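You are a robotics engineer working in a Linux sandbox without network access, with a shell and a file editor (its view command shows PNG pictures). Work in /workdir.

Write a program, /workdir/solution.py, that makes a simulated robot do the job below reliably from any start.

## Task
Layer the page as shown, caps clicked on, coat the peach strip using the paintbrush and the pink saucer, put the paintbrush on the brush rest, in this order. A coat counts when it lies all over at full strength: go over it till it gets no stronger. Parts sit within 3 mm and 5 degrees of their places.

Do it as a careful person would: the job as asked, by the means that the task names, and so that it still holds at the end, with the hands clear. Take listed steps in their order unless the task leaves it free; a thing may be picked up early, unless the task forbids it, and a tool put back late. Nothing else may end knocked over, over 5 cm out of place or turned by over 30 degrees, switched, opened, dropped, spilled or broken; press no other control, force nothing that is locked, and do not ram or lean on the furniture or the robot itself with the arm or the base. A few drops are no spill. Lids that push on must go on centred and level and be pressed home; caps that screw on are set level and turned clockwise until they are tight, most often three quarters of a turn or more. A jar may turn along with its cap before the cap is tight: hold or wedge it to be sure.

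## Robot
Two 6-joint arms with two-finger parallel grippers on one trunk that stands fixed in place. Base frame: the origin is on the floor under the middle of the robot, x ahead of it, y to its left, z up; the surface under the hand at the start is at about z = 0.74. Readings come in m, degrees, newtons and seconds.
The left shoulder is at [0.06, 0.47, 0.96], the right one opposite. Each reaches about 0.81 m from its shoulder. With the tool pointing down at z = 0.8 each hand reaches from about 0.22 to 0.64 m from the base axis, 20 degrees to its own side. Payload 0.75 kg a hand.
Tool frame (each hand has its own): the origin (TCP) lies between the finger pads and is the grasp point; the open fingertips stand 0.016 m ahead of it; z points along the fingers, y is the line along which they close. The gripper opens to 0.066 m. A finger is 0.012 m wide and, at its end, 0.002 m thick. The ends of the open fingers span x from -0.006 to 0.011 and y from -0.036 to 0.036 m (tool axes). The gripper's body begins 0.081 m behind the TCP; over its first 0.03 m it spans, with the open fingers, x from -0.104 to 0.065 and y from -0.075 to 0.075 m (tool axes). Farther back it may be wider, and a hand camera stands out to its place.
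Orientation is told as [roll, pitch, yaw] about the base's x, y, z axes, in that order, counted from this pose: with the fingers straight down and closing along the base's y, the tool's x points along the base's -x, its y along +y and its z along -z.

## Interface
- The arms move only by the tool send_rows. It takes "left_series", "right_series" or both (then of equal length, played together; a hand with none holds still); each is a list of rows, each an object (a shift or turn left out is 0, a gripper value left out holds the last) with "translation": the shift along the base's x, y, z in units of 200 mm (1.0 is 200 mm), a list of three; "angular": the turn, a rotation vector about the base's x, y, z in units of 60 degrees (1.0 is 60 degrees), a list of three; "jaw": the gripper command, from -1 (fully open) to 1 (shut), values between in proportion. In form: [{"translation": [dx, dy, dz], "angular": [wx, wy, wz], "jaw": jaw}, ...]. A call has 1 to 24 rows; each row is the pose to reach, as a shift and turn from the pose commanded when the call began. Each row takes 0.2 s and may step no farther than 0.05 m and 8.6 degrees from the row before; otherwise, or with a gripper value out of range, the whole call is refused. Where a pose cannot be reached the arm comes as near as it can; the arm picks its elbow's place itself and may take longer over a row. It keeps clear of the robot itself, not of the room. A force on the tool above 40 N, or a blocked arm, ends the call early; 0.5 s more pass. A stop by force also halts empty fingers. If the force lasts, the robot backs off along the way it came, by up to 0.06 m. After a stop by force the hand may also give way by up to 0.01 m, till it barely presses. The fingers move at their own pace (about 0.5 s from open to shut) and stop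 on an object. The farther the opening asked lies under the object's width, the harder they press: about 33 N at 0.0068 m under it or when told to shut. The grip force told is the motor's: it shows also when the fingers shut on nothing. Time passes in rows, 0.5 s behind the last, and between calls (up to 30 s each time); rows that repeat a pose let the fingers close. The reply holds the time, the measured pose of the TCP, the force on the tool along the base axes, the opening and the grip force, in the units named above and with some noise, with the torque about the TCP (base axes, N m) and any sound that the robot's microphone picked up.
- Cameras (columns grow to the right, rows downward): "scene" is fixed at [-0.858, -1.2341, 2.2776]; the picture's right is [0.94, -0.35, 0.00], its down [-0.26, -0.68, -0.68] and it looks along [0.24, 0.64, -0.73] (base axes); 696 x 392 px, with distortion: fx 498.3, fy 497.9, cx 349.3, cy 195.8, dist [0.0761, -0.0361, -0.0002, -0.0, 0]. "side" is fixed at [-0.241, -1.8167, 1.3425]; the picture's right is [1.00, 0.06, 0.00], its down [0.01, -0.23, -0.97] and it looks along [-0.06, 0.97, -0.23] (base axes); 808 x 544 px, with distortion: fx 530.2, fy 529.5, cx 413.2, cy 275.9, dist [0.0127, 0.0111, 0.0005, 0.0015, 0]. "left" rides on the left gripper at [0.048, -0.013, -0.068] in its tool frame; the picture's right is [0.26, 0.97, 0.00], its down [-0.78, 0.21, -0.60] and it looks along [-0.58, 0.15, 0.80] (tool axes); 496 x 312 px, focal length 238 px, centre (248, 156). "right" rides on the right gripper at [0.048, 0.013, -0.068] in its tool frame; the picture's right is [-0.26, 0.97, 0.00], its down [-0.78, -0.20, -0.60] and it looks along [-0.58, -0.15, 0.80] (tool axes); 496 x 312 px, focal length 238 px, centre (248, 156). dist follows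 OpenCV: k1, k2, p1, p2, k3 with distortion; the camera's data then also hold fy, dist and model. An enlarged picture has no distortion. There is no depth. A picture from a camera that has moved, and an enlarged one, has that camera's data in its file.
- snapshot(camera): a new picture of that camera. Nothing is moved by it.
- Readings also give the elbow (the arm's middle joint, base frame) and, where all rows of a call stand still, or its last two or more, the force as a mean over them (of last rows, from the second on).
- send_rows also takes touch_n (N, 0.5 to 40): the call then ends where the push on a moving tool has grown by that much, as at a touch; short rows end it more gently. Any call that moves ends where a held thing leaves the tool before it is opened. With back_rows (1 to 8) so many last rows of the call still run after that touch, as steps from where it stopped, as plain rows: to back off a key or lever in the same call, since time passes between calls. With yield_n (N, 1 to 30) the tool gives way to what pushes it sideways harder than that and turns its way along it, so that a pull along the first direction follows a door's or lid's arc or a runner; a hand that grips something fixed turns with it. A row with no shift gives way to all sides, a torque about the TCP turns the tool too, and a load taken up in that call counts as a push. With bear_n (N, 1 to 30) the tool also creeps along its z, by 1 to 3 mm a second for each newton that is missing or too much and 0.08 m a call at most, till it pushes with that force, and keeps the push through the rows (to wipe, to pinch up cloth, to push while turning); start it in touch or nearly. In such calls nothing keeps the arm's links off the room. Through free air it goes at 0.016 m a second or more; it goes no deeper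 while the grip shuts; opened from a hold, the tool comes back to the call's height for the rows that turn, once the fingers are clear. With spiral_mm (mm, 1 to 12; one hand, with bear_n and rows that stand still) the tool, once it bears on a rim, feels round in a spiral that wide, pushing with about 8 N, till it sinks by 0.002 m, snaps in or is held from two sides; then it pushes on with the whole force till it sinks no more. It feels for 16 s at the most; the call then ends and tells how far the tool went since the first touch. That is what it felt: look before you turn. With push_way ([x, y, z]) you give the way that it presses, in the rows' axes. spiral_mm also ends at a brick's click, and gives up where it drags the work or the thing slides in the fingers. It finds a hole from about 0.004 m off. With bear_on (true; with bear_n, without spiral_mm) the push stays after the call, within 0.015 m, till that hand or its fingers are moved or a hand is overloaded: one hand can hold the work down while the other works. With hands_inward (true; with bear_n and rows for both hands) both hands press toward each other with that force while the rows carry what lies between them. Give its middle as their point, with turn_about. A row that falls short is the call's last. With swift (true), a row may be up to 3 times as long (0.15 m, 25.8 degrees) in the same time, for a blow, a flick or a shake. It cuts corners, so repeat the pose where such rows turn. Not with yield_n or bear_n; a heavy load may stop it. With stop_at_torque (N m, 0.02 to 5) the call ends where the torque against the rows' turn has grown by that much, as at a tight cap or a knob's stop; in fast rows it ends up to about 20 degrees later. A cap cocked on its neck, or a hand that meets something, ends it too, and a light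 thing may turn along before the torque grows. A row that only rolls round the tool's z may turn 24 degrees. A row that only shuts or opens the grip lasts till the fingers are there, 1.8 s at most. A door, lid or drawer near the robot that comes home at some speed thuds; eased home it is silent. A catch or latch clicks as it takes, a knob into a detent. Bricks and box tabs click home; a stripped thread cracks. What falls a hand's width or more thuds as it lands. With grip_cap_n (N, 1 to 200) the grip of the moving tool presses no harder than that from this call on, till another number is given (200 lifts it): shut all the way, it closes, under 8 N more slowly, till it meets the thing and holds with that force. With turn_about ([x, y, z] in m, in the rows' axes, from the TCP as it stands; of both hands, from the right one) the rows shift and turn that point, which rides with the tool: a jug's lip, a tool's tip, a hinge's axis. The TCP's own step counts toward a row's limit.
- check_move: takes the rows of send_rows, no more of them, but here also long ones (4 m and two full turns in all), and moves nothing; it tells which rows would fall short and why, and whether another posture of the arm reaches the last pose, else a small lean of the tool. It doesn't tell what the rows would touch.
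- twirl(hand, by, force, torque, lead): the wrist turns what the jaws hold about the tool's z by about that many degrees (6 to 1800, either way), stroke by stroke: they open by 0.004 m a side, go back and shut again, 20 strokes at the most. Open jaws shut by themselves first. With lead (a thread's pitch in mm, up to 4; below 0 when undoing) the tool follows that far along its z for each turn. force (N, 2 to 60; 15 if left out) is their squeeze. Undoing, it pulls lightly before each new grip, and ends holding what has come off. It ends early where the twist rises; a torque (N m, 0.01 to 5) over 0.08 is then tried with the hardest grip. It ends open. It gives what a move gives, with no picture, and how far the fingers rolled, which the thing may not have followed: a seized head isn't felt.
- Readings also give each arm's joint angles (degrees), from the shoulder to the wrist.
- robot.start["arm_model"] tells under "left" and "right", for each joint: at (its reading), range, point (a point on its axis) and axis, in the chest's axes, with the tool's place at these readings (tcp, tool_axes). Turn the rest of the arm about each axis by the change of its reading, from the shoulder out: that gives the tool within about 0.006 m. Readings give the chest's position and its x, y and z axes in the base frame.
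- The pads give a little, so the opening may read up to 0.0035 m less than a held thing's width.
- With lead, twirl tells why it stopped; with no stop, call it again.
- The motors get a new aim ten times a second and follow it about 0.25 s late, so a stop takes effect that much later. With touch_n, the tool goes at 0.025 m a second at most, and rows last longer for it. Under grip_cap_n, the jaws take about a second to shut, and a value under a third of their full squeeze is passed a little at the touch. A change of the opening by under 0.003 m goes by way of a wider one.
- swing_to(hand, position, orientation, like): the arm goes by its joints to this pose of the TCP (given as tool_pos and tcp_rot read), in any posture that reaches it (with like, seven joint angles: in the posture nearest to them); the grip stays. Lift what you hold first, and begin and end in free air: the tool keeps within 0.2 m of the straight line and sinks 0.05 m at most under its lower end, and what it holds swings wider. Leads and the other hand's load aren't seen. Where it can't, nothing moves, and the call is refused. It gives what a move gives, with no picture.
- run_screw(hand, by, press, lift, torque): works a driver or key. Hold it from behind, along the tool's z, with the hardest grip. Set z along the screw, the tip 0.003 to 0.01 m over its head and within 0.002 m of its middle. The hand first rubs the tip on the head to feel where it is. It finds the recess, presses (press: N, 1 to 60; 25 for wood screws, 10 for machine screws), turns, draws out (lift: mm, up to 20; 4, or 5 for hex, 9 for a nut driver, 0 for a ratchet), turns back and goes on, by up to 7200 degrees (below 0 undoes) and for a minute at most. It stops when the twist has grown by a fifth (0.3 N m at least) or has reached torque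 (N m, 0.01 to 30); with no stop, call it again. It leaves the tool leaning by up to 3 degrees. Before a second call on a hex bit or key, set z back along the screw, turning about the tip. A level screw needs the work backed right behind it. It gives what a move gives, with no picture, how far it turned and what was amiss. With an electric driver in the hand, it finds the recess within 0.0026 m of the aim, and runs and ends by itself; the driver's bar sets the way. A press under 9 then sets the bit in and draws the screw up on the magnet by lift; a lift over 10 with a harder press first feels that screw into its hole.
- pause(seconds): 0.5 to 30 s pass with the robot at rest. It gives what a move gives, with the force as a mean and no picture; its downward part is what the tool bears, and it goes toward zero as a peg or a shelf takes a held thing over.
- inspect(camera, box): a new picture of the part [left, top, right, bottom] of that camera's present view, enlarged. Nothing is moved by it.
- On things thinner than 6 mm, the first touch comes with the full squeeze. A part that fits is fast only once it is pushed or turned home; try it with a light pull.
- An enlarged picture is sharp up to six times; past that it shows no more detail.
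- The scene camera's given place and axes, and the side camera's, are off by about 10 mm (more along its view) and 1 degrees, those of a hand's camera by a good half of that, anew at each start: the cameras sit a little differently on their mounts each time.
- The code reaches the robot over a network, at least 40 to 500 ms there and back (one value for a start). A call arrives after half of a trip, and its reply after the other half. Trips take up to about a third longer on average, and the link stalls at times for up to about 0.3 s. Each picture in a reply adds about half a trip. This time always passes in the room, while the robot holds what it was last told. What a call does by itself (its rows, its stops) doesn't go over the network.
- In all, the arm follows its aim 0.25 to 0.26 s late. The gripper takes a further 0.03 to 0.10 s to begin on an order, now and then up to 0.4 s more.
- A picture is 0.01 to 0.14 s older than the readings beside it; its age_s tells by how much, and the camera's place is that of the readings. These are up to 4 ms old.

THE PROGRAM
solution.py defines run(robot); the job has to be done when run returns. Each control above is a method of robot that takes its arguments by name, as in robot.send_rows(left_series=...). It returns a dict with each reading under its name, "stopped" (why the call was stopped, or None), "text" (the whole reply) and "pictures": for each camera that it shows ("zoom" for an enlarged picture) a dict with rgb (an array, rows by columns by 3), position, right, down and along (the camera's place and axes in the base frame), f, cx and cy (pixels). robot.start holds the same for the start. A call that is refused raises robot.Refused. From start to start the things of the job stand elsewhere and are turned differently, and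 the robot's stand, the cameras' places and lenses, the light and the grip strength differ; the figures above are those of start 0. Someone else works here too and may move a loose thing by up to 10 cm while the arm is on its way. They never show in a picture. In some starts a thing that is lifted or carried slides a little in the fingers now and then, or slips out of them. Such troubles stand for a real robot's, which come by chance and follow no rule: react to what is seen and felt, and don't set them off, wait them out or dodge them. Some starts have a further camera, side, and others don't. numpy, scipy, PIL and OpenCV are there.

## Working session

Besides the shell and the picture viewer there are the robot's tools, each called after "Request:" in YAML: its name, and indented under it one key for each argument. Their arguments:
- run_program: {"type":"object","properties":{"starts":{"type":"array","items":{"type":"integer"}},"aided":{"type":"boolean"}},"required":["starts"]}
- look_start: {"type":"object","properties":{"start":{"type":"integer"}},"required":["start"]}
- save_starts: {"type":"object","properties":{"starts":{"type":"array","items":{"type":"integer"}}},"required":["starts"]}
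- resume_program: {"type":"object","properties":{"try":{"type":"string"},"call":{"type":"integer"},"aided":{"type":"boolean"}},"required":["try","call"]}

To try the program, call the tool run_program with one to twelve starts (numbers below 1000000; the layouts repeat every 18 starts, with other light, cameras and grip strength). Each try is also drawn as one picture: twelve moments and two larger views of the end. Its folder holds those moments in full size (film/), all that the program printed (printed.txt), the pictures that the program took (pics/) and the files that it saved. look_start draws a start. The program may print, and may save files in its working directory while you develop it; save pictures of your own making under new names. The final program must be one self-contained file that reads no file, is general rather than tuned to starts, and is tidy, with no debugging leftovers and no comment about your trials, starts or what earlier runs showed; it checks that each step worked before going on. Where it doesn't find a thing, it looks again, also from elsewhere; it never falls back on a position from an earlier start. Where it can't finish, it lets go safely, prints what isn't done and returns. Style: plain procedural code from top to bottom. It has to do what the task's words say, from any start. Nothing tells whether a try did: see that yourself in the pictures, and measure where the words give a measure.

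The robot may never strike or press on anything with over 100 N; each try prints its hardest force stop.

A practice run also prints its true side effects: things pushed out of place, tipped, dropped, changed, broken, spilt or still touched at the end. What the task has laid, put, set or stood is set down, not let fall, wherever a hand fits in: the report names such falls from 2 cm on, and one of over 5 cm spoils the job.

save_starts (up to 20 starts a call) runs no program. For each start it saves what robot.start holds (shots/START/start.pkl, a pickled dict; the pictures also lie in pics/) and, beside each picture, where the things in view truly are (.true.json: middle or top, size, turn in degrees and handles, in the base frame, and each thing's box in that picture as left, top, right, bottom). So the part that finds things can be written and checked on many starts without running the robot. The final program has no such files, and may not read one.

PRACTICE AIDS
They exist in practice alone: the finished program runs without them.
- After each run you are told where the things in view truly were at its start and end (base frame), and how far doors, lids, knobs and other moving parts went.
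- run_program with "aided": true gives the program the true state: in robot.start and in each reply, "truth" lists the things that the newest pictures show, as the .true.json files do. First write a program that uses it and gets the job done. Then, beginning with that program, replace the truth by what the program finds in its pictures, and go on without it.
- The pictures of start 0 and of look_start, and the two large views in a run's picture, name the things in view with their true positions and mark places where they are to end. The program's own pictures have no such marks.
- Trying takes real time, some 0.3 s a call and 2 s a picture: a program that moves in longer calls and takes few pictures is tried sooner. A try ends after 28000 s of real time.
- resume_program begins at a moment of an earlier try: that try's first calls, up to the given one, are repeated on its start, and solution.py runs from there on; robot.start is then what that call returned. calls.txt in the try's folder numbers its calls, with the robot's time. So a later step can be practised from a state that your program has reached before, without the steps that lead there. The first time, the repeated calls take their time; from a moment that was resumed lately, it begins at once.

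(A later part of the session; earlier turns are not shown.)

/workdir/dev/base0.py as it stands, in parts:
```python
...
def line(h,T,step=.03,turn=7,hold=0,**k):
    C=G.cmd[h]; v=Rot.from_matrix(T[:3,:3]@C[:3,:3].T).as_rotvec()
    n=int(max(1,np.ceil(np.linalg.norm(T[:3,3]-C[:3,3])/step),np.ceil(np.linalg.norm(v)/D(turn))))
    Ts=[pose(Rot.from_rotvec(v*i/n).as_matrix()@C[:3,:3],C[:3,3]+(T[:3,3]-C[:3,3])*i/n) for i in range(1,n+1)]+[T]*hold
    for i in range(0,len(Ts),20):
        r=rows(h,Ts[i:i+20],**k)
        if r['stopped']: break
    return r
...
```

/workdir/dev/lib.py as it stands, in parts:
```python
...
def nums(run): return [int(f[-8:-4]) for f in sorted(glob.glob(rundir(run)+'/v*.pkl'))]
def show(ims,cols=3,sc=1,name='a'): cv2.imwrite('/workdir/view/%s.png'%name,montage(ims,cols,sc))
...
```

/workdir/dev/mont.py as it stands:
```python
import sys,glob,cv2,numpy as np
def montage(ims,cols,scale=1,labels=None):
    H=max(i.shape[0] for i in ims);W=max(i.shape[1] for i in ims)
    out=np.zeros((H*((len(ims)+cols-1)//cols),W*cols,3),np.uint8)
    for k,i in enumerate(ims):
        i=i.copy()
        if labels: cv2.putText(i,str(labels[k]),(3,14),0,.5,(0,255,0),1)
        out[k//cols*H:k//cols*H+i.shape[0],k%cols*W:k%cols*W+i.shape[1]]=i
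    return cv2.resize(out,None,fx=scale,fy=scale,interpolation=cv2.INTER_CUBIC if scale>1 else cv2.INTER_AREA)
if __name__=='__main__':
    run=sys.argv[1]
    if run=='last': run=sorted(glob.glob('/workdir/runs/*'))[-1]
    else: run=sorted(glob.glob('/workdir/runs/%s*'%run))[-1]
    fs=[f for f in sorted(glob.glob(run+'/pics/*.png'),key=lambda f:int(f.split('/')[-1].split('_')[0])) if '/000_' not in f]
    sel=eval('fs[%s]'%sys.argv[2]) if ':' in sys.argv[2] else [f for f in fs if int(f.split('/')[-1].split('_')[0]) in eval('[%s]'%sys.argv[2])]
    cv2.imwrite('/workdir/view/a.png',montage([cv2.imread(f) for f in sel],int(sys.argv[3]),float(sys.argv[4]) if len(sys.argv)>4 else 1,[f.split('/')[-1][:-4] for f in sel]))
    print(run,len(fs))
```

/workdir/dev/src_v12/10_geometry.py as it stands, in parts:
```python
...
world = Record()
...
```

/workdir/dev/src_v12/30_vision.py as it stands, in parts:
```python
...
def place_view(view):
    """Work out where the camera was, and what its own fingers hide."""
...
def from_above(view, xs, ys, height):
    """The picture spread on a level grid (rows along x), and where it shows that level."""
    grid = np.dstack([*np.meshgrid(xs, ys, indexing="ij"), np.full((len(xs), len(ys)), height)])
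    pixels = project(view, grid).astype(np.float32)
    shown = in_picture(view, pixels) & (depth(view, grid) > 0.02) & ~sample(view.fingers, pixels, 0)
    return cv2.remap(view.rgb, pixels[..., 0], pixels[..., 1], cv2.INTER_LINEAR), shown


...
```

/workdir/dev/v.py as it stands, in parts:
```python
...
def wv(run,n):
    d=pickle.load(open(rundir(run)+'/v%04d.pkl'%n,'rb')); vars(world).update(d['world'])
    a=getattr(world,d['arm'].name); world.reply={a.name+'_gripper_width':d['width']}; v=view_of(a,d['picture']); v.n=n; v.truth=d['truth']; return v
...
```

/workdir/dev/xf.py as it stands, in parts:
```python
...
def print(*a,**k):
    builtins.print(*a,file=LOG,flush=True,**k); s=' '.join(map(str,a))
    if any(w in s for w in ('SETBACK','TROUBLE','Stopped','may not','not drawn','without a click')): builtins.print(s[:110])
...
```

```bash
cd /workdir; cat dev/v.py; cat dev/hooks.py; cat dev/xf.py; python - <<'E'
import cv2,numpy as np,glob
fs=[f for f in sorted(glob.glob('/workdir/runs/097_start206/pics/*_right.png')) if int(f.split('/')[-1][:3])>=380]
print(fs)
ims=[]
for f in fs[:16]:
    im=cv2.imread(f); cv2.putText(im,f.split('/')[-1][:3],(5,20),0,0.7,(0,255,0),2); ims.append(im)
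while len(ims)%3: ims.append(np.zeros_like(ims[0]))
cv2.imwrite('/workdir/dev/view/a.png',np.vstack([np.hstack(ims[i:i+3]) for i in range(0,12,3)]))
E
```

```text
from lib import *
def wv(run,n):
    d=pickle.load(open(rundir(run)+'/v%04d.pkl'%n,'rb')); vars(world).update(d['world'])
    a=getattr(world,d['arm'].name); world.reply={a.name+'_gripper_width':d['width']}; v=view_of(a,d['picture']); v.n=n; v.truth=d['truth']; return v
if __name__=='__main__':
    ims=[]
    for a in sys.argv[2:]:
        v=wv(sys.argv[1],int(a)); ims.append(draw(v,[t for t in [world.brush,world.saucer]+world.caps if not t.lost or 1],fingers=True))
    show(ims,3)

# ================= debug hooks
import pickle, copy, time, os
import sys,types
_m=types.ModuleType('rec'); _m.Record=Record; Record.__module__='rec'; sys.modules['rec']=_m
np.set_printoptions(precision=4,suppress=True,linewidth=200)
DBG=Record(n=0,calls=0,views=[],truth=None)
class Spy:
    def __init__(s,r): s.r=r; s.start=r.start; s.Refused=r.Refused
    def __getattr__(s,k):
        f=getattr(s.r,k)
        def g(**a):
            r=f(**a); DBG.calls+=1
            if 'truth' in r: DBG.truth=r['truth']
            if r.get('stopped'): print('  [%d] STOPPED'%DBG.calls,r['stopped'])
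            for l in r.get('text','').split('\n'):
                if any(w in l.lower() for w in('sound','heard','click','thud','out of reach')): print('  [%d]'%DBG.calls,l[:200])
            return r
        return g
_view_of=view_of
def view_of(arm,picture):
    v=_view_of(arm,picture); v.n=DBG.calls
    w=copy.deepcopy({k:x for k,x in vars(world).items() if k not in('robot','reply','views')}) if getattr(DBG,'deep',0) else None
    pickle.dump(dict(picture=picture,arm=arm,width=v.width,world=w,truth=DBG.truth),open('v%04d.pkl'%DBG.calls,'wb'))
    return v
_sight=sight
def sight(view,*a,**k):
    e=view.eye.copy(); ok=_sight(view,*a,**k); arm=view.arm
    d=difference(e,arm.sightings[-1][1]) if ok else np.zeros(6); d2=difference(view.eye,arm.sightings[-1][1]) if ok else d
    if getattr(DBG,'loud',0) or (ok and len(arm.sightings)>9 and norm(d[:3])>.0015) or not ok: print('  [%d] sight'%view.n,arm.name,ok,six(d),'left',six(d2))
    return ok
def showcal(arm): print(arm.name,'off',(arm.offsets/DEG).round(2),'sh',arm.shoulder.round(4),'mount',((arm.mount-arm.told_mount)[:3,3]*1e3).round(1),(turn_vector(arm.mount[:3,:3]@arm.told_mount[:3,:3].T)/DEG).round(2))
def ckpt(name=''):
    print('CKPT',name,DBG.calls); pickle.dump({k:x for k,x in vars(world).items() if k!='robot'},open('ckpt%d.pkl'%DBG.calls,'wb'))
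def restore(robot,run,n):
    import glob
    world.sounds=[]; world.failures=[]; vars(world).update(pickle.load(open((glob.glob('/workdir/runs/%s/ckpt%d.pkl'%(run,n)) or glob.glob('/workdir/runs/%s*/ckpt%d.pkl'%(run,n)))[0],'rb'))); world.robot=Spy(robot); DBG.calls=n
def truth(name,cam='scene'):
    r=world.robot.snapshot(camera=cam)
    for t in r.get('truth',[]):
        if name in t['name']: print('   T',t['name'],t.get('centre'),t.get('yaw'),t.get('tilt'),t.get('foot_top_z'),t.get('now',''))
def state(arm,tag=''):
    r=world.reply; T=where(arm); print('  [%d]'%DBG.calls,tag,(T[:3,3]*1e3).round(1),'F',r[arm.name+'_ft_force'],r.get(arm.name+'_mean force'),'w',opening(arm),r[arm.name+'_finger_force'])
def six(d): return np.r_[d[:3]*1e3,d[3:]/DEG].round(1)
def P(T): return (T[:3,3]*1e3).round().astype(int)
def say(*a): print('[%d]'%DBG.calls,*a)
_locate=locate
def locate(views,thing,frame,*a,**k):
    f=_locate(views,thing,frame,*a,**k); who=sys._getframe(1).f_code.co_name
    if who not in('fit_cap',) and not(who=='fit_grip' and (not f.seen or thing.kind!='brush' and a[1]!=20)) and sys._getframe(2).f_code.co_name!='find' or 0: say('  loc',who[:12],thing.kind,six(difference(frame,f.pose)),f.count,'%.2f'%f.share,f.seen)
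    return f
_settle=settle
def settle(arm,*a,**k):
    n=DBG.calls; r=_settle(arm,*a,**k); say('  settle %.1f mm'%(r*1e3),DBG.calls-n); return r
_take=take
def take(plan):
    T=plan.tool; z=T[:3,2]; yaw=bearing(T[:,1])-np.pi/2
    say('TAKE',plan.arm.name,plan.thing.kind,P(plan.thing.pose),'tilt %d'%(tilt(plan.thing.pose)/DEG),'yaw %d pitch %d'%(wrap(yaw)/DEG,np.arcsin(z@rz(yaw)[:,0])/DEG),'w',plan.width,'score %.2f'%plan.score)
    _take(plan); say('  held',opening(plan.arm),six(difference(inverse(plan.thing.pose)@plan.tool,plan.arm.grip)))
_press=press
def press(arm,goal,force):
    z=where(arm)[2,3]-goal[2,3]; _press(arm,goal,force); say('  press',force,'from %.1f'%(z*1e3),'to',((where(arm)-goal)[:3,3]*1e3).round(1),world.reply.get(arm.name+'_mean force'),world.sounds)
_let_go=let_go
def let_go(arm,w): state(arm,'let go'); _let_go(arm,w)
_check_cap=check_cap
def check_cap(cap):
    old=list(world.caps); _check_cap(cap); new=[c for c in world.caps if c not in old]
    say('check',P(cap.pose),'->',[(P(c.pose),round(tilt(c.pose)/DEG),round(bearing(c.pose[:,2])/DEG)) for c in new])
_find=find
def find(thing,views):
    r=_find(thing,views); say('FIND',thing.kind,r,P(thing.pose),round(bearing(thing.pose[:,0])/DEG),round(tilt(thing.pose)/DEG)); return r
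def _si(s,m): Exception.__init__(s,m); say('SETBACK' if isinstance(s,Setback) else 'TROUBLE',m)
Setback.__init__=_si; Trouble.__init__=_si
_keep=keep_trying
def keep_trying(step,*a):
    say('STEP',step.__name__,[x if isinstance(x,int) else P(x.pose) for x in a],'t=%d'%world.reply['clock']); r=_keep(step,*a); world.done=getattr(world,'done',0)+1; ckpt(); return r
DBG.deep=1
_shades=shades
def shades():
    s=_shades(); say('  shades',' '.join('%d/%d'%tuple(r*100) for r in s)); return s
_stroke=stroke
def stroke(patches,deeper):
    say('STROKE',patches.sum(),deeper,[(e and (round(bearing(e.tip[:,0])/DEG),round(tilt(e.tip)/DEG),round(float(e.score),1))) for e in stroke_ends(world.right.grip,relief(world.brush))]); _stroke(patches,deeper)
_show_brush=show_brush
def show_brush():
    r=_show_brush(); g=world.right.grip; say('SHOWN loaded',r,'grip',P(g),'pitch %.1f'%(np.arcsin(g[0,2])/DEG),'roll %.0f'%roll_of(g),'w',opening(world.right))
    if getattr(DBG,'tr',0): DBG.tr('shown')
    return r
_run=run
def run(robot): _run(Spy(robot))
DBG.setbacks=0; DBG.most=99
def _si(s,m):
    Exception.__init__(s,m); say('SETBACK' if isinstance(s,Setback) else 'TROUBLE',m); DBG.setbacks+=1
    if DBG.setbacks>DBG.most: raise SystemExit
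Setback.__init__=_si; Trouble.__init__=_si
def restore_view(robot,run,n):
    import glob
    vars(world).update(pickle.load(open((glob.glob('/workdir/runs/%s/v%04d.pkl'%(run,n)) or glob.glob('/workdir/runs/%s*/v%04d.pkl'%(run,n)))[0],'rb'))['world']); world.robot=Spy(robot); world.reply=robot.start; DBG.calls=n
Record.size=np.array([496,312])
def tr(tag,J=None,cam='right',use=False):
    J=DBG.J if J is None else J
    r=world.robot.snapshot(camera=cam); T={t['name']:t for t in r.get('truth',[])}; arm=world.right
    if 'paintbrush' not in T or 'paintbrush bristles' not in T:
        if cam!='left': return tr(tag,J,'scene' if cam=='right' else 'left',use)
        return say('T',tag,'unseen')
    b,h=T['paintbrush'],T['paintbrush bristles']; c=np.array(b['centre'])-J; p=np.array(h['pivot'])-J; W=where(arm)
    x=(p-c)/norm(p-c); y=np.array(h['axis'],float); y-=x*(x@y); y/=norm(y); y*=np.sign(y@W[:3,1])
    B=pose(p-x*.096,np.array([x,y,np.cross(x,y)]).T); I=inverse(W)@B
    say('T',tag,'pivot',(p*1e3).round().astype(int),'bend',h['now'],'slope %.0f'%(-np.arcsin(x[2])/DEG),'pitch %.1f'%(np.arcsin(I[2,0])/DEG),'roll %.0f'%(np.arcsin(I[1,2])/DEG),'err',((p-carry(W@inverse(arm.grip),[.096,0,0]))*1e3).round(1) if arm.held else '')
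    if use: arm.grip=inverse(B)@W
    return pose(-BRUSH_TIP)@arm.grip
DBG.J=(.4385,.05,.74)
DBG.deep=1; DBG.most=12
import builtins
LOG=open('log.txt','w'); DBG.short=[]
def print(*a,**k):
    builtins.print(*a,file=LOG,flush=True,**k); s=' '.join(map(str,a))
    if any(w in s for w in ('SETBACK','TROUBLE','Stopped','may not','not drawn','without a click')): builtins.print(s[:110])
_locate2=locate
def locate(views,thing,frame,*a,**k):
    f=_locate(views,thing,frame,*a,**k); who=sys._getframe(1).f_code.co_name
    if who not in('fit_cap','fit_grip') and sys._getframe(2).f_code.co_name not in('find','strip_fits'): say('  loc',who[:12],thing.kind,six(difference(frame,f.pose)),f.count,'%.2f'%f.share,f.seen)
    return f
_fit_grip=fit_grip
def fit_grip(arm,*a):
    g=arm.grip; _fit_grip(arm,*a)
    if arm.held.kind!='brush': say('  grip',arm.held.kind,six(difference(inverse(g),inverse(arm.grip))))
_run2=run
def run(robot):
    J=[t['centre'] for t in robot.start.get('truth',[]) if 'journal' in t['name']]
    if J: DBG.J=(J[0][0],J[0][1],.74); DBG.tr=tr
    _run2(robot)
['/workdir/runs/097_start206/pics/381_right.png', '/workdir/runs/097_start206/pics/383_right.png', '/workdir/runs/097_start206/pics/385_right.png', '/workdir/runs/097_start206/pics/387_right.png', '/workdir/runs/097_start206/pics/389_right.png', '/workdir/runs/097_start206/pics/391_right.png', '/workdir/runs/097_start206/pics/394_right.png', '/workdir/runs/097_start206/pics/397_right.png', '/workdir/runs/097_start206/pics/399_right.png', '/workdir/runs/097_start206/pics/419_right.png', '/workdir/runs/097_start206/pics/421_right.png', '/workdir/runs/097_start206/pics/423_right.png', '/workdir/runs/097_start206/pics/425_right.png', '/workdir/runs/097_start206/pics/427_right.png', '/workdir/runs/097_start206/pics/430_right.png',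 '/workdir/runs/097_start206/pics/432_right.png', '/workdir/runs/097_start206/pics/434_right.png', '/workdir/runs/097_start206/pics/436_right.png', '/workdir/runs/097_start206/pics/439_right.png', '/workdir/runs/097_start206/pics/441_right.png', '/workdir/runs/097_start206/pics/444_right.png', '/workdir/runs/097_start206/pics/446_right.png']
```

View /workdir/dev/view/a.png

```text
The path /workdir/dev/view/a.png does not exist. Please provide a valid path.
```

```bash
cd /workdir; cat dev/lib.py | head -60; ls -d view dev/view 2>/dev/null; python - <<'E'
import cv2,numpy as np,glob
fs=[f for f in sorted(glob.glob('/workdir/runs/097_start206/pics/*_right.png')) if int(f.split('/')[-1][:3])>=380]
ims=[]
for f in fs[:16]:
    im=cv2.imread(f); cv2.putText(im,f.split('/')[-1][:3],(5,20),0,0.7,(0,255,0),2); ims.append(im)
print(cv2.imwrite('/workdir/view/a.png',np.vstack([np.hstack(ims[i:i+3]) for i in range(0,12,3)])))
E
```

```text
import glob,json,pickle,sys,time,__main__
exec(''.join(open(f).read() for f in sorted(glob.glob('/workdir/src/*.py'))))
import sys,types
_m=types.ModuleType('rec'); _m.Record=Record; Record.__module__='rec'; sys.modules['rec']=_m
from mont import montage
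def heading(f): return bearing(f[:,0])
np.set_printoptions(precision=4,suppress=True,linewidth=200)
def draw(view,things,covers=None,sc=1,fingers=False,reach=3):
    im=cv2.resize(view.rgb[...,::-1].clip(0,255).astype(np.uint8),None,fx=sc,fy=sc,interpolation=cv2.INTER_CUBIC)
    for t in things:
        for u in outline(view,carry(t.pose,t.points),5/sc)[1]: cv2.circle(im,tuple(np.int32((u+.5)*sc)),0 if sc>1 else 1,(0,255,0),-1)
        if covers is not None:
            for u in trace(view,t,t.pose,reach,covers)[1]: cv2.circle(im,tuple(np.int32((u+.5)*sc)),1,(0,0,255),-1)
    if fingers: e=cv2.Canny(cv2.resize(view.fingers.astype(np.uint8)*255,None,fx=sc,fy=sc),50,100)>0; im[e]=(255,0,255)
    cv2.putText(im,str(getattr(view,'n','')),(3,14),0,.5,(0,255,255),1)
    return im
def rundir(run): return (glob.glob('/workdir/runs/%s'%run) or sorted(glob.glob('/workdir/runs/%s*'%run)))[-1]
def loadview(run,n,arm=None):
    d=pickle.load(open(rundir(run)+'/v%04d.pkl'%n,'rb'))
    if d.get('world'): vars(world).update(d['world'])
    a=arm or d['arm']; vars(a).setdefault('held',None); world.reply={a.name+'_gripper_width':d['width']}; v=view_of(a,d['picture']); v.n=n; v.truth=d['truth']; return v
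def nums(run): return [int(f[-8:-4]) for f in sorted(glob.glob(rundir(run)+'/v*.pkl'))]
def show(ims,cols=3,sc=1,name='a'): cv2.imwrite('/workdir/view/%s.png'%name,montage(ims,cols,sc))
def showcal(arm): print(arm.name,'off',(arm.offsets/DEG).round(2),'sh',arm.shoulder.round(4),'mount',((arm.mount-arm.told_mount)[:3,3]*1e3).round(1),(turn_vector(arm.mount[:3,:3]@arm.told_mount[:3,:3].T)/DEG).round(2))
def six(d): return np.r_[d[:3]*1e3,d[3:]/DEG].round(2)
Record.size=np.array([496,312])
Record.balance=np.ones(3,np.float32)
view
True
```

View /workdir/view/a.png

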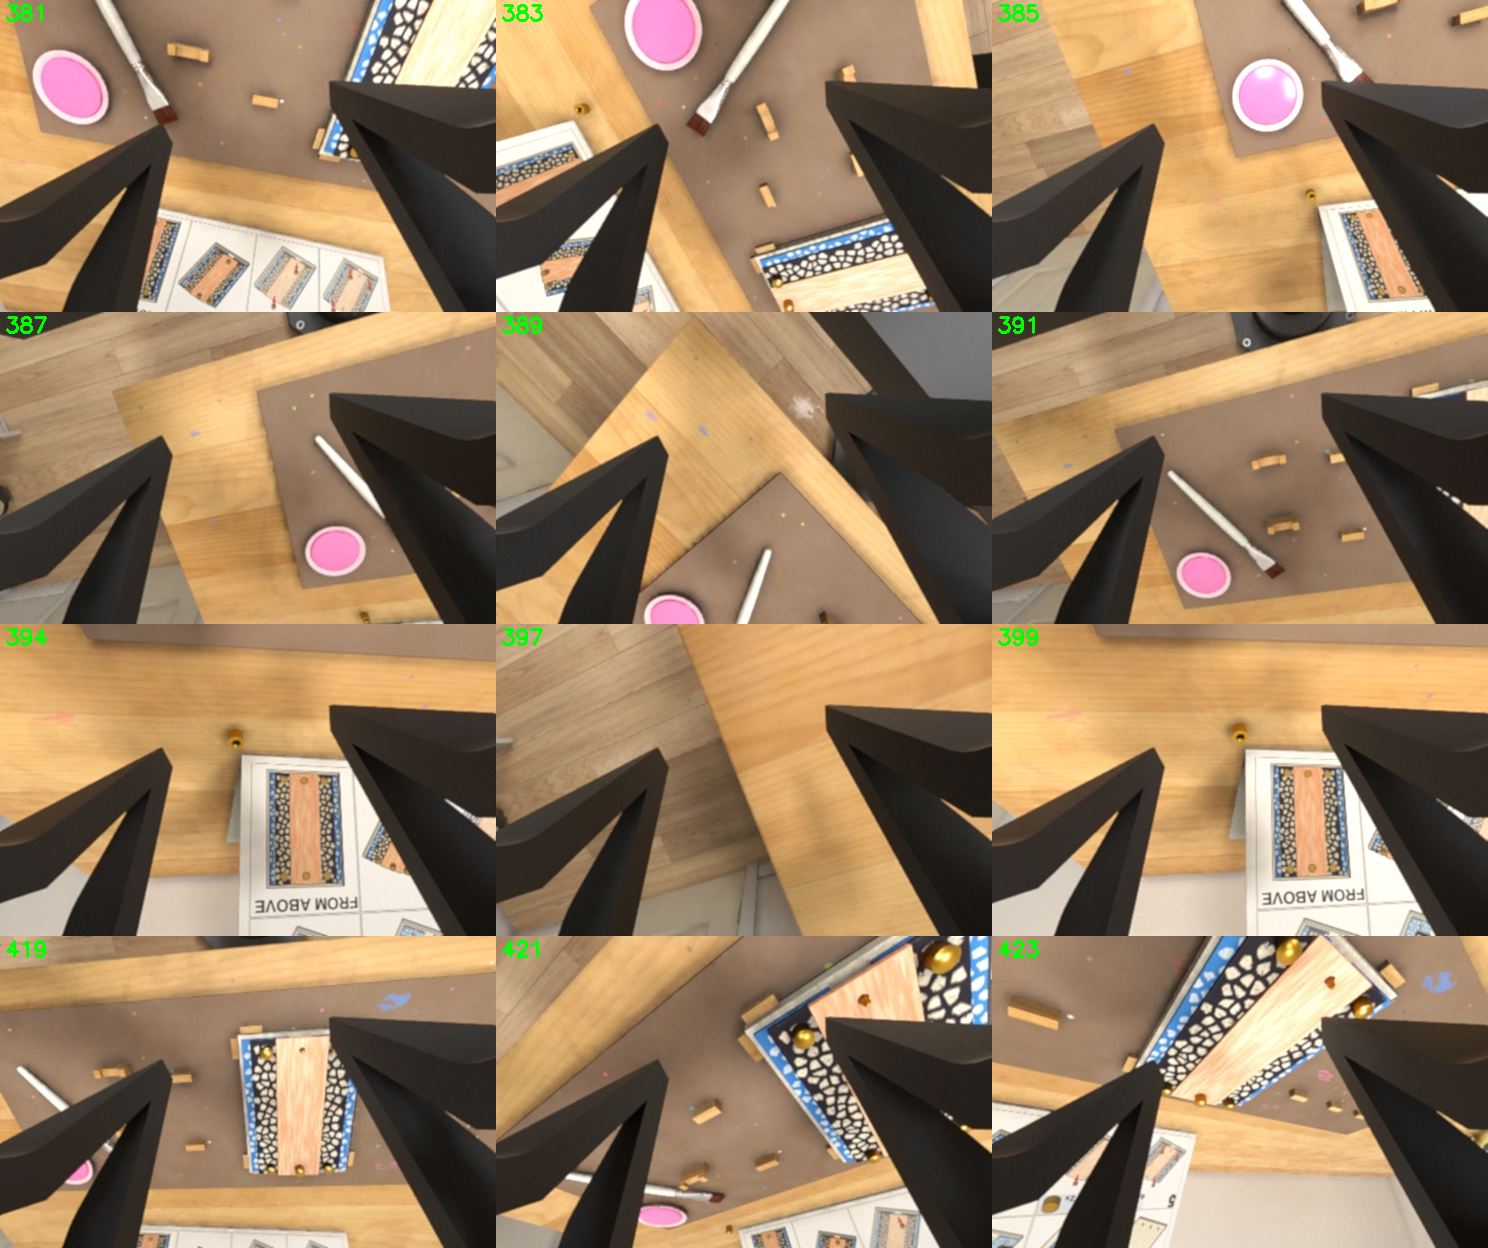

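```bash
cd /workdir; cat src/30_vision.py; cat src/60_handling.py; grep -n "LEAFLET" src/*.py
```

```text
# ---------------------------------------------------------------- pictures

CUES = {"page": (0, 0, 0.7), "board": (-0.8, -0.8, 1.0), "blue": (-0.8, 0, 0.8), "peach": (0.9, 0, -0.35),
        "black": (0, -0.3, -0.7), "finger": (-0.4, -0.4, -0.2),
        "handle": (0.1, 0, 0.6), "ferrule": (0.1, 0, 0.6), "paint": (0.4, -1.0, 0.6), "bristles": (0.5, -1.0, 0.5)}


def view_of(arm, picture):
    told = camera_pose(picture) @ inverse(arm.told_mount)
    rgb = cv2.GaussianBlur(picture["rgb"].astype(np.float32) * arm.balance, (0, 0), 0.7)
    view = Record(arm=arm, rgb=rgb, f=picture["f"], centre=np.array([picture["cx"], picture["cy"]]) - 0.5,
                  q=backward(arm.side, shifted(told, -arm.base)), width=opening(arm), cues={})
    return place_view(view)


def place_view(view):
    """Work out where the camera was, and what its own fingers hide."""
    view.tool = tool_at(view.arm, view.q)
    view.eye = view.tool @ view.arm.mount
    if view.arm.held:
        view.arm.held.pose = view.tool @ inverse(view.arm.grip)
    hidden = np.zeros(view.rgb.shape[:2], np.uint8)
    for side in (-1, 1):
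        for parts in ((FINGER_TIP, FINGER_WAIST), (FINGER_WAIST, FINGER_ROOT)):
            fill(hidden, view, carry(view.tool, finger_points(view.width, side, *parts)))
    view.fingers = cv2.dilate(hidden, np.ones((7, 7))) > 0
    return view


def look(arm, at=None, span=0.1):
    """A picture of the hand's camera; with at, one enlarged to show that span around that place."""
    if at is None:
        reply = world.robot.snapshot(camera=arm.name)
    else:
        seen = carry(inverse(where(arm) @ arm.mount), at)
        half = arm.size / 2 * np.clip(arm.focal * span / seen[2] / arm.size[0], 0.17, 1)
        middle = np.clip(arm.focal * seen[:2] / seen[2] + arm.size / 2, half, arm.size - half)
        reply = world.robot.inspect(camera=arm.name, box=[int(v) for v in np.r_[middle - half, middle + half]])
    return view_of(arm, next(iter(reply["pictures"].values())))


def project(view, points):
    seen = carry(inverse(view.eye), points)
    return view.f * seen[..., :2] / np.maximum(seen[..., 2:], MM) + view.centre


def depth(view, points):
    return (np.asarray(points) - view.eye[:3, 3]) @ view.eye[:3, 2]


def in_picture(view, pixels, margin=1):
    return ((pixels >= margin) & (pixels <= np.array(view.rgb.shape[1::-1]) - 1 - margin)).all(-1)


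def sample(image, pixels, order=1):
    return map_coordinates(image, [pixels[..., 1], pixels[..., 0]], order=order, mode="nearest")


def fill(mask, view, points):
    points = points[depth(view, points) > 0.008]
    if len(points) > 2:
        cv2.fillConvexPoly(mask, cv2.convexHull(project(view, points).round().astype(np.int32)), 1)
    return mask


def from_above(view, xs, ys, height):
    """The picture spread on a level grid (rows along x), and where it shows that level."""
    grid = np.dstack([*np.meshgrid(xs, ys, indexing="ij"), np.full((len(xs), len(ys)), height)])
    pixels = project(view, grid).astype(np.float32)
    shown = in_picture(view, pixels) & (depth(view, grid) > 0.02) & ~sample(view.fingers, pixels, 0)
    return cv2.remap(view.rgb, pixels[..., 0], pixels[..., 1], cv2.INTER_LINEAR), shown


def brassiness(rgb):
    return (rgb[..., 1] - rgb[..., 2]) / (rgb[..., 1] + 12)


def colours(view, points):
    """The colours of these points, as far as the view shows them."""
    pixels = project(view, points)
    pixels = pixels[in_picture(view, pixels) & ~sample(view.fingers, pixels, 0) & (depth(view, points) > 0.02)]
    return np.stack([sample(view.rgb[..., channel], pixels) for channel in range(3)], axis=1)


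def cue(view, kind):
    """A picture in which things of that kind are brighter than what is around them."""
    if kind not in view.cues:
        if kind in ("handle", "ferrule"):
            view.cues[kind] = 0.7 * view.rgb.min(-1)
        elif kind == "bristles":
            view.cues[kind] = 150 * view.rgb @ np.float32(CUES[kind]) / (view.rgb[..., 1] + 30)
        elif kind in CUES:
            view.cues[kind] = view.rgb @ np.float32(CUES[kind])
        else:
            view.cues[kind] = 100 * brassiness(view.rgb).clip(0.1, 0.52)
    return view.cues[kind]


def outline(view, points, spacing):
    """Points along the silhouette of a convex thing, with their pixels and outward normals."""
    points = points[depth(view, points) > 0.015]
    if len(points) < 4:
        return np.zeros((0, 3)), np.zeros((0, 2)), np.zeros((0, 2))
    ring = cv2.convexHull(project(view, points).astype(np.float32), returnPoints=False)[:, 0]
    corners = points[np.r_[ring, ring[0]]]
    pixels, depths = project(view, corners), depth(view, corners)
    sides = np.diff(pixels, axis=0)
    run = np.r_[0, np.cumsum(norm(sides))]
    at = np.arange(spacing / 2, run[-1], spacing)
    i = np.searchsorted(run, at) - 1
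    t = ((at - run[i]) / norm(sides)[i])[:, None]
    deep = t * depths[i, None] / (t * depths[i, None] + (1 - t) * depths[i + 1, None])
    found = pixels[i] + t * sides[i]
    keep = in_picture(view, found, 3)
    normals = sides[i, ::-1] * [1, -1] / norm(sides)[i, None]
    return (corners[i] + deep * (corners[i + 1] - corners[i]))[keep], found[keep], normals[keep]


def behind(view, points, things):
    """Which of these points lie behind the box around one of the things."""
    hidden = np.zeros(len(points), bool)
    for thing in things:
        into = inverse(thing.pose)
        eye = carry(into, view.eye[:3, 3])
        rays = carry(into, points) - eye + 1e-9
        bounds = np.array([thing.points.min(0) - [MM, MM, 0], thing.points.max(0) + [MM, MM, 0]])
        cuts = (bounds[:, None] - eye) / rays
        enter, leave = cuts.min(0).max(1), cuts.max(0).min(1)
        hidden |= (enter < leave) & (enter < 1 - 0.7 * MM / norm(rays)) & (leave > 0)
    return hidden


def trace(view, thing, frame, reach, covers):
    """Seek the thing's edges within reach (pixels) of its silhouette at that pose.

    Returns the silhouette's points, the pixels found for them, their normals and all points that were sought.
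    """
    points, pixels, normals = outline(view, carry(frame, thing.points), 4)
    if thing.kind == "finger":
        free = carry(inverse(frame), points)[:, 2] > FINGER_WAIST[0, 2] + 2 * MM
    else:
        back = carry(thing.pose @ inverse(frame), points)
        free = ~sample(view.fingers, pixels, 0) & ~behind(view, back, [c for c in covers if c is not thing])
    if thing in world.strips:
        rise = thing.points[:, 2].max() - carry(inverse(frame), points)[:, 2:]
        free &= ((pixels - project(view, points + rise * frame[:3, 2])) * normals).sum(1) < 1
    points, pixels, normals = points[free], pixels[free], normals[free]
    steps = np.arange(-reach - 1, reach + 1.1, 0.5)
    across = sample(cue(view, thing.kind), pixels[:, None] + steps[:, None] * normals[:, None])
    across = np.maximum.accumulate(across[:, ::-1], axis=1)[:, ::-1]
    if thing.kind not in CUES and reach < 6:
        across = np.minimum(across, across[:, -1:] + 22)
    drop = across[:, :-2] - across[:, 2:]
    best = drop.argmax(1) if len(drop) else np.zeros(0, int)
    i = np.flatnonzero((best > 0) & (best < drop.shape[1] - 1) & (drop.max(1, initial=0) > (4 if thing.kind in CUES else 1.5)))
    if thing.kind == "black" and len(i):
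        inside = across[i, np.maximum(best[i] - 3, 0)]
        i = i[inside > np.percentile(inside, 80) - 75]
    before, peak, after = (drop[i, best[i] + k] for k in (-1, 0, 1))
    out = steps[best[i] + 1] + 0.25 * (before - after) / (before - 2 * peak + after - 1e-6)
    return points[i], pixels[i] + out[:, None] * normals[i], normals[i], points


def align(pairs, frame, doubt, reach, covers=()):
    """Move things as one, about frame and within doubt, till their outlines fit; pairs holds (view, thing).

    Returns the move, its information matrix, and the edge points sought and those that fit, with their count and share.
    """
    moved = np.eye(4)
    for reach in [reach] + [r for r in (30, 20, 13, 9, 6, 4, 3, 2) if r <= reach]:
        traces = [(view, *trace(view, thing, moved @ thing.pose, reach, covers)) for view, thing in pairs]
        traces = [(view, carry(inverse(moved), points), *rest) for view, points, *rest in traces]
        for _ in range(4):
            misses, slopes, now = [], [], moved @ frame
            for view, points, pixels, normals, _ in traces:
                points = carry(moved, points)
                shown = project(view, points)
                inward = -((shown - view.centre) * normals).sum(1, keepdims=True)
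                pull = np.hstack([view.f * normals, inward]) / depth(view, points)[:, None]
                pull = pull @ view.eye[:3, :3].T @ now[:3, :3]
                misses.append(((pixels - shown) * normals).sum(1))
                slopes.append(np.hstack([pull, np.cross(carry(inverse(now), points), pull)]))
            misses, slopes = np.concatenate(misses), np.vstack(slopes)
            weights = 1 / (1 + (misses / (0.3 + reach / 6)) ** 2)
            information = slopes.T @ (slopes * weights[:, None])
            step = np.linalg.solve(information + np.diag(doubt ** -2),
                                   slopes.T @ (weights * misses) - difference(frame, now) / doubt ** 2)
            moved = now @ nudge(step) @ inverse(frame)
    fitting = carry(moved, np.vstack([found[1] for found in traces]))[abs(misses) < 1]
    sought = np.vstack([found[-1] for found in traces])
    return Record(moved=moved, information=information, fitting=fitting, sought=sought,
                  count=len(fitting), share=len(fitting) / max(1, len(sought)))


def locate(views, thing, frame, doubt, reach, about=None):
    """Fit one thing to the views, from that pose on. The result also holds its pose and whether it is seen there."""
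    parts = [body(kind, frame, points) for kind, points in PARTS.get(thing.kind, [(thing.kind, thing.points)])]
    pairs = [(view, part) for view in views for part in parts]
    fit = align(pairs, frame if about is None else about, doubt, reach, solids(thing))
    fit.pose, fit.seen = fit.moved @ frame, fit.count > 15 and fit.share > (0.35 if thing is world.right.held is world.brush else 0.45)
    if thing.kind in STRIP_WIDTH and thing not in (world.left.held, world.right.held):
        fitting, sought = (sum(abs(carry(inverse(fit.pose), points)[:, 0]) > STRIP_LENGTH / 2 - 0.3 * MM)
                           for points in (fit.fitting, fit.sought))
        fit.seen = fit.seen and fitting > 0.35 * sought - 3
    return fit


# ---------------------------------------------------------------- picking and placing

def grasp(point, yaw, pitch, lowest):
    """The tool's pose with the pads' middle line through point and the fingertips' lowest corner at that height."""
    tool = hand_pose(point, yaw, pitch) @ pose([-PAD_MIDDLE, 0, 0])
    return tool @ pose([0, 0, (carry(tool, FINGER_TIP)[:, 2].min() - lowest) / np.cos(pitch)])


def ease(arm, tool, points, heights):
    """How easily the hand, given by these points, comes down to that pose: up to 2; minus infinity if it can't.

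    A pose like one at which something has failed counts less.
    """
    spare = slack(arm, tool)
    if spare > 0:
        spare = min(spare, slack(arm, shifted(tool, HOVER * UP)))
    free = room(heights, carry(tool, points)) if spare > 0 else -1
    if free < 0:
        return -np.inf
    failures = sum(abs((failed - tool)[:3] * [1, 1, 1, 15]).max() < 0.2 for failed in world.failures)
    return 0.8 * np.sqrt(min(spare / (15 * DEG), 1)) + 1.2 * np.sqrt(min(free / (6 * MM), 1)) - 0.6 * failures


def best(plans):
    return max((plan for plan in plans if plan and plan.score > -np.inf), key=lambda plan: plan.score, default=None)


def see_before_gripping(arm, thing):
    """Find the thing under the hand. Returns how it lies off the pose it was thought to have.

    A strip that is seen edge on is left at the pose that the views from above gave.
    """
    view, place = look(arm), thing.pose[:3, 3]
    sight(view)
    if thing.kind == "cap":
        turning = 8 if abs(thing.pose[2, 2]) < 0.5 else 0.1
        fit = locate([look(arm, place)], thing, thing.pose, np.r_[3 * MM, 3 * MM, 0.15 * MM, 0.1 * DEG, 0.1 * DEG, turning * DEG], 20, pose(place))
    elif thing.kind in STRIP_WIDTH and tilt(thing.pose) > ASLANT:
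        eye = carry(inverse(thing.pose), view.eye[:3, 3])
        if eye[2] < 0.4 * norm(eye):
            return np.eye(4)
        fit = fit_aslant(thing, [view], thing.pose, floor(thing))
    else:
        doubt = np.r_[3 * MM, 3 * MM, 0.4 * MM, DEG, 0.3 * DEG, 1.5 * DEG] if thing is world.brush else spread(3, 1.5)
        fit = locate([view], thing, thing.pose, doubt, 9)
    if not fit.seen:
        thing.lost = True
        raise Setback("the %s has moved" % NAMES[thing.kind])
    return fit.pose @ inverse(thing.pose)


def reach_down(plan, points):
    """Look at plan.thing once more, and bring these points of the hand to just over their places. Returns the tool's goal."""
    arm, thing = plan.arm, plan.thing
    make_way(arm)
    arm.jaw = max(plan.width, 0.038)
    travel(arm, shifted(plan.tool, HOVER * UP))
    world.failures.append(plan.tool)
    moved = see_before_gripping(arm, thing)
    thing.pose, tool = moved @ thing.pose, moved @ plan.tool
    if norm(tool[:3, 3] - plan.tool[:3, 3]) > 8 * MM:
        raise Setback("the %s has moved" % NAMES[thing.kind])
    arm.jaw = plan.width
    move(arm, shifted(tool, 0.012 * UP), step=0.01)
    if settle(arm, shifted(tool, 0.012 * UP), 2 * MM, points) > 6 * MM:
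        raise Setback("the hand doesn't get to the " + NAMES[thing.kind])
    return tool


def take(plan):
    """Pick up plan.thing with plan.arm at plan.tool, coming with the fingers plan.width apart."""
    arm, thing = plan.arm, plan.thing
    tool = reach_down(plan, FINGER_TIP)
    move(arm, tool, step=0.005)
    settle(arm, tool, MM, FINGER_TIP, 3)
    if push(arm) > TOUCH:
        ease_off(arm)
    set_jaw(arm, 0, 10 if thing.kind in STRIP_WIDTH else 200)
    if abs(opening(arm) + 0.002 - WIDTH[thing.kind]) > 0.005:
        thing.lost = True
        let_go(arm, plan.width)
        raise Setback("the fingers missed the " + NAMES[thing.kind])
    world.failures.pop()
    arm.held, arm.grip = thing, inverse(thing.pose) @ tool @ pose(difference(tool, where(arm))[:3] * [1, 0, 1])
    arm.source = Record(pose=thing.pose, tool=tool, width=plan.width, grip=arm.grip)


def fit_grip(arm, view, grips, pivot, doubt):
    """Find how the held thing sits in the fingers: near one of these grips, but for a slip about the pivot (tool's frame)."""
    thing, tool, fits = arm.held, where(arm), []
    for grip, (more, reach) in product(grips, ((0.5, 9), (1, 20), (2, 30))):
        fit = locate([view], thing, tool @ inverse(grip), doubt * more, reach, tool @ pivot)
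        fit.score = fit.count - 1.5 * norm(difference(tool @ pivot, fit.moved @ tool @ pivot) / doubt) ** 2
        fit.score -= abs(grip - grips[0])[0, 3] / MM
        fits.append(fit)
    fit = best(fit for fit in fits if fit.seen)
    if not fit:
        raise Setback("the %s sits badly in the fingers" % NAMES[thing.kind])
    thing.pose, arm.grip = fit.pose, inverse(fit.pose) @ tool


def see_held(arm, slides=(0,)):
    """Look at a strip or a cap in the fingers, allowing for these slides along its x. Returns the view."""
    view = look(arm)
    sight(view)
    if arm.held.kind == "cap":
        view = look(arm, arm.held.pose[:3, 3] - 0.015 * UP)
    fit_grip(arm, view, [shifted(arm.grip, [by, 0, 0]) for by in slides], pose(), np.array([3 * MM, 0.6 * MM, 3 * MM, DEG, 4 * DEG, DEG]))
    return view


def let_go(arm, width):
    """Open the fingers to that width and draw them up and clear, along their pads."""
    if arm.held:
        arm.held.pose, arm.held = where(arm) @ inverse(arm.grip), None
    set_jaw(arm, width)
    across = where(arm)[:3, 1]
    move(arm, within_reach(arm, shifted(where(arm), HOVER * (UP - across[2] * across))), step=0.012)


def set_down(arm, tool, width):
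    """Carry what is held till the tool is at that pose, and let go of it."""
    travel(arm, shifted(tool, 0.012 * UP))
    settle(arm, shifted(tool, 0.012 * UP), 2 * MM)
    move(arm, tool, step=0.004)
    let_go(arm, width)


def put_back(arm):
    """Set what is held down where it came from; the brush goes on its rest if it can."""
    thing = arm.held
    if thing:
        frames = (ON_REST, arm.source.pose) if thing is world.brush else ()
        laying = next(filter(None, (plan_laying(frame, arm.grip, relief(thing)) for frame in frames)), None)
        set_down(arm, laying.tool if laying else shifted(arm.source.tool, 2 * MM * UP), arm.source.width)
        thing.lost = True


def keep_trying(step, *arguments):
    """Do the step; after a setback, empty the hands and begin it again."""
    for attempt in range(8):
        try:
            for arm in (world.left, world.right) if attempt else ():
                put_back(arm)
            return step(*arguments)
        except Setback as setback:
            reason = str(setback)
    raise Trouble(reason)
src/15_things.py:47:LEAFLET_FOOT, LEAFLET_SLOPE, LEAFLET_SIDE, LEAFLET_TOP = 0.18, 2.0, 0.36, 0.28
src/15_things.py:119:    leaflet = np.outer(np.clip((xs - LEAFLET_FOOT) * LEAFLET_SLOPE, 0, LEAFLET_TOP), abs(ys) < LEAFLET_SIDE)
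```

```bash
cd /workdir/dev; cat > t50.py <<'E'
from v import *
import os
runs=sorted(glob.glob('/workdir/runs/096_*'))+sorted(glob.glob('/workdir/runs/095_*'))
seen={}
for r in runs:
    s=int(r.split('start')[1])
    if s!=133 and s%18 not in seen: seen[s%18]=os.path.basename(r)
ims=[]
for l,r in sorted(seen.items()):
    ns=nums(r)[:26]
    vs=[wv(r,n) for n in ns]
    L,R=world.left,world.right
    xs,ys=np.arange(0.1,0.36,0.002),np.arange(-0.55,0.55,0.002)
    tot=np.zeros((len(xs),len(ys),3)); w=np.zeros((len(xs),len(ys)))
    for v in vs:
        v.arm=getattr(world,v.arm.name); place_view(v)
        if v.width<0.05: continue
        top,shown=from_above(v,xs,ys,0.0)
        near=shown/(((xs[:,None]-v.eye[0,3])**2+(ys-v.eye[1,3])**2+0.02)**3)
        tot+=top*near[...,None]; w+=near
    im=(tot/(w[...,None]+1e-9))[::-1,::-1,::-1].clip(0,255).astype(np.uint8).copy()
    cv2.line(im,(0,len(xs)-1-40),(549,len(xs)-1-40),(0,0,255),1)
    cv2.putText(im,str(l),(3,14),0,.5,(0,255,255),1)
    ims.append(im)
show(ims,3)
E
python t50.py
```

```text
(no output)
```

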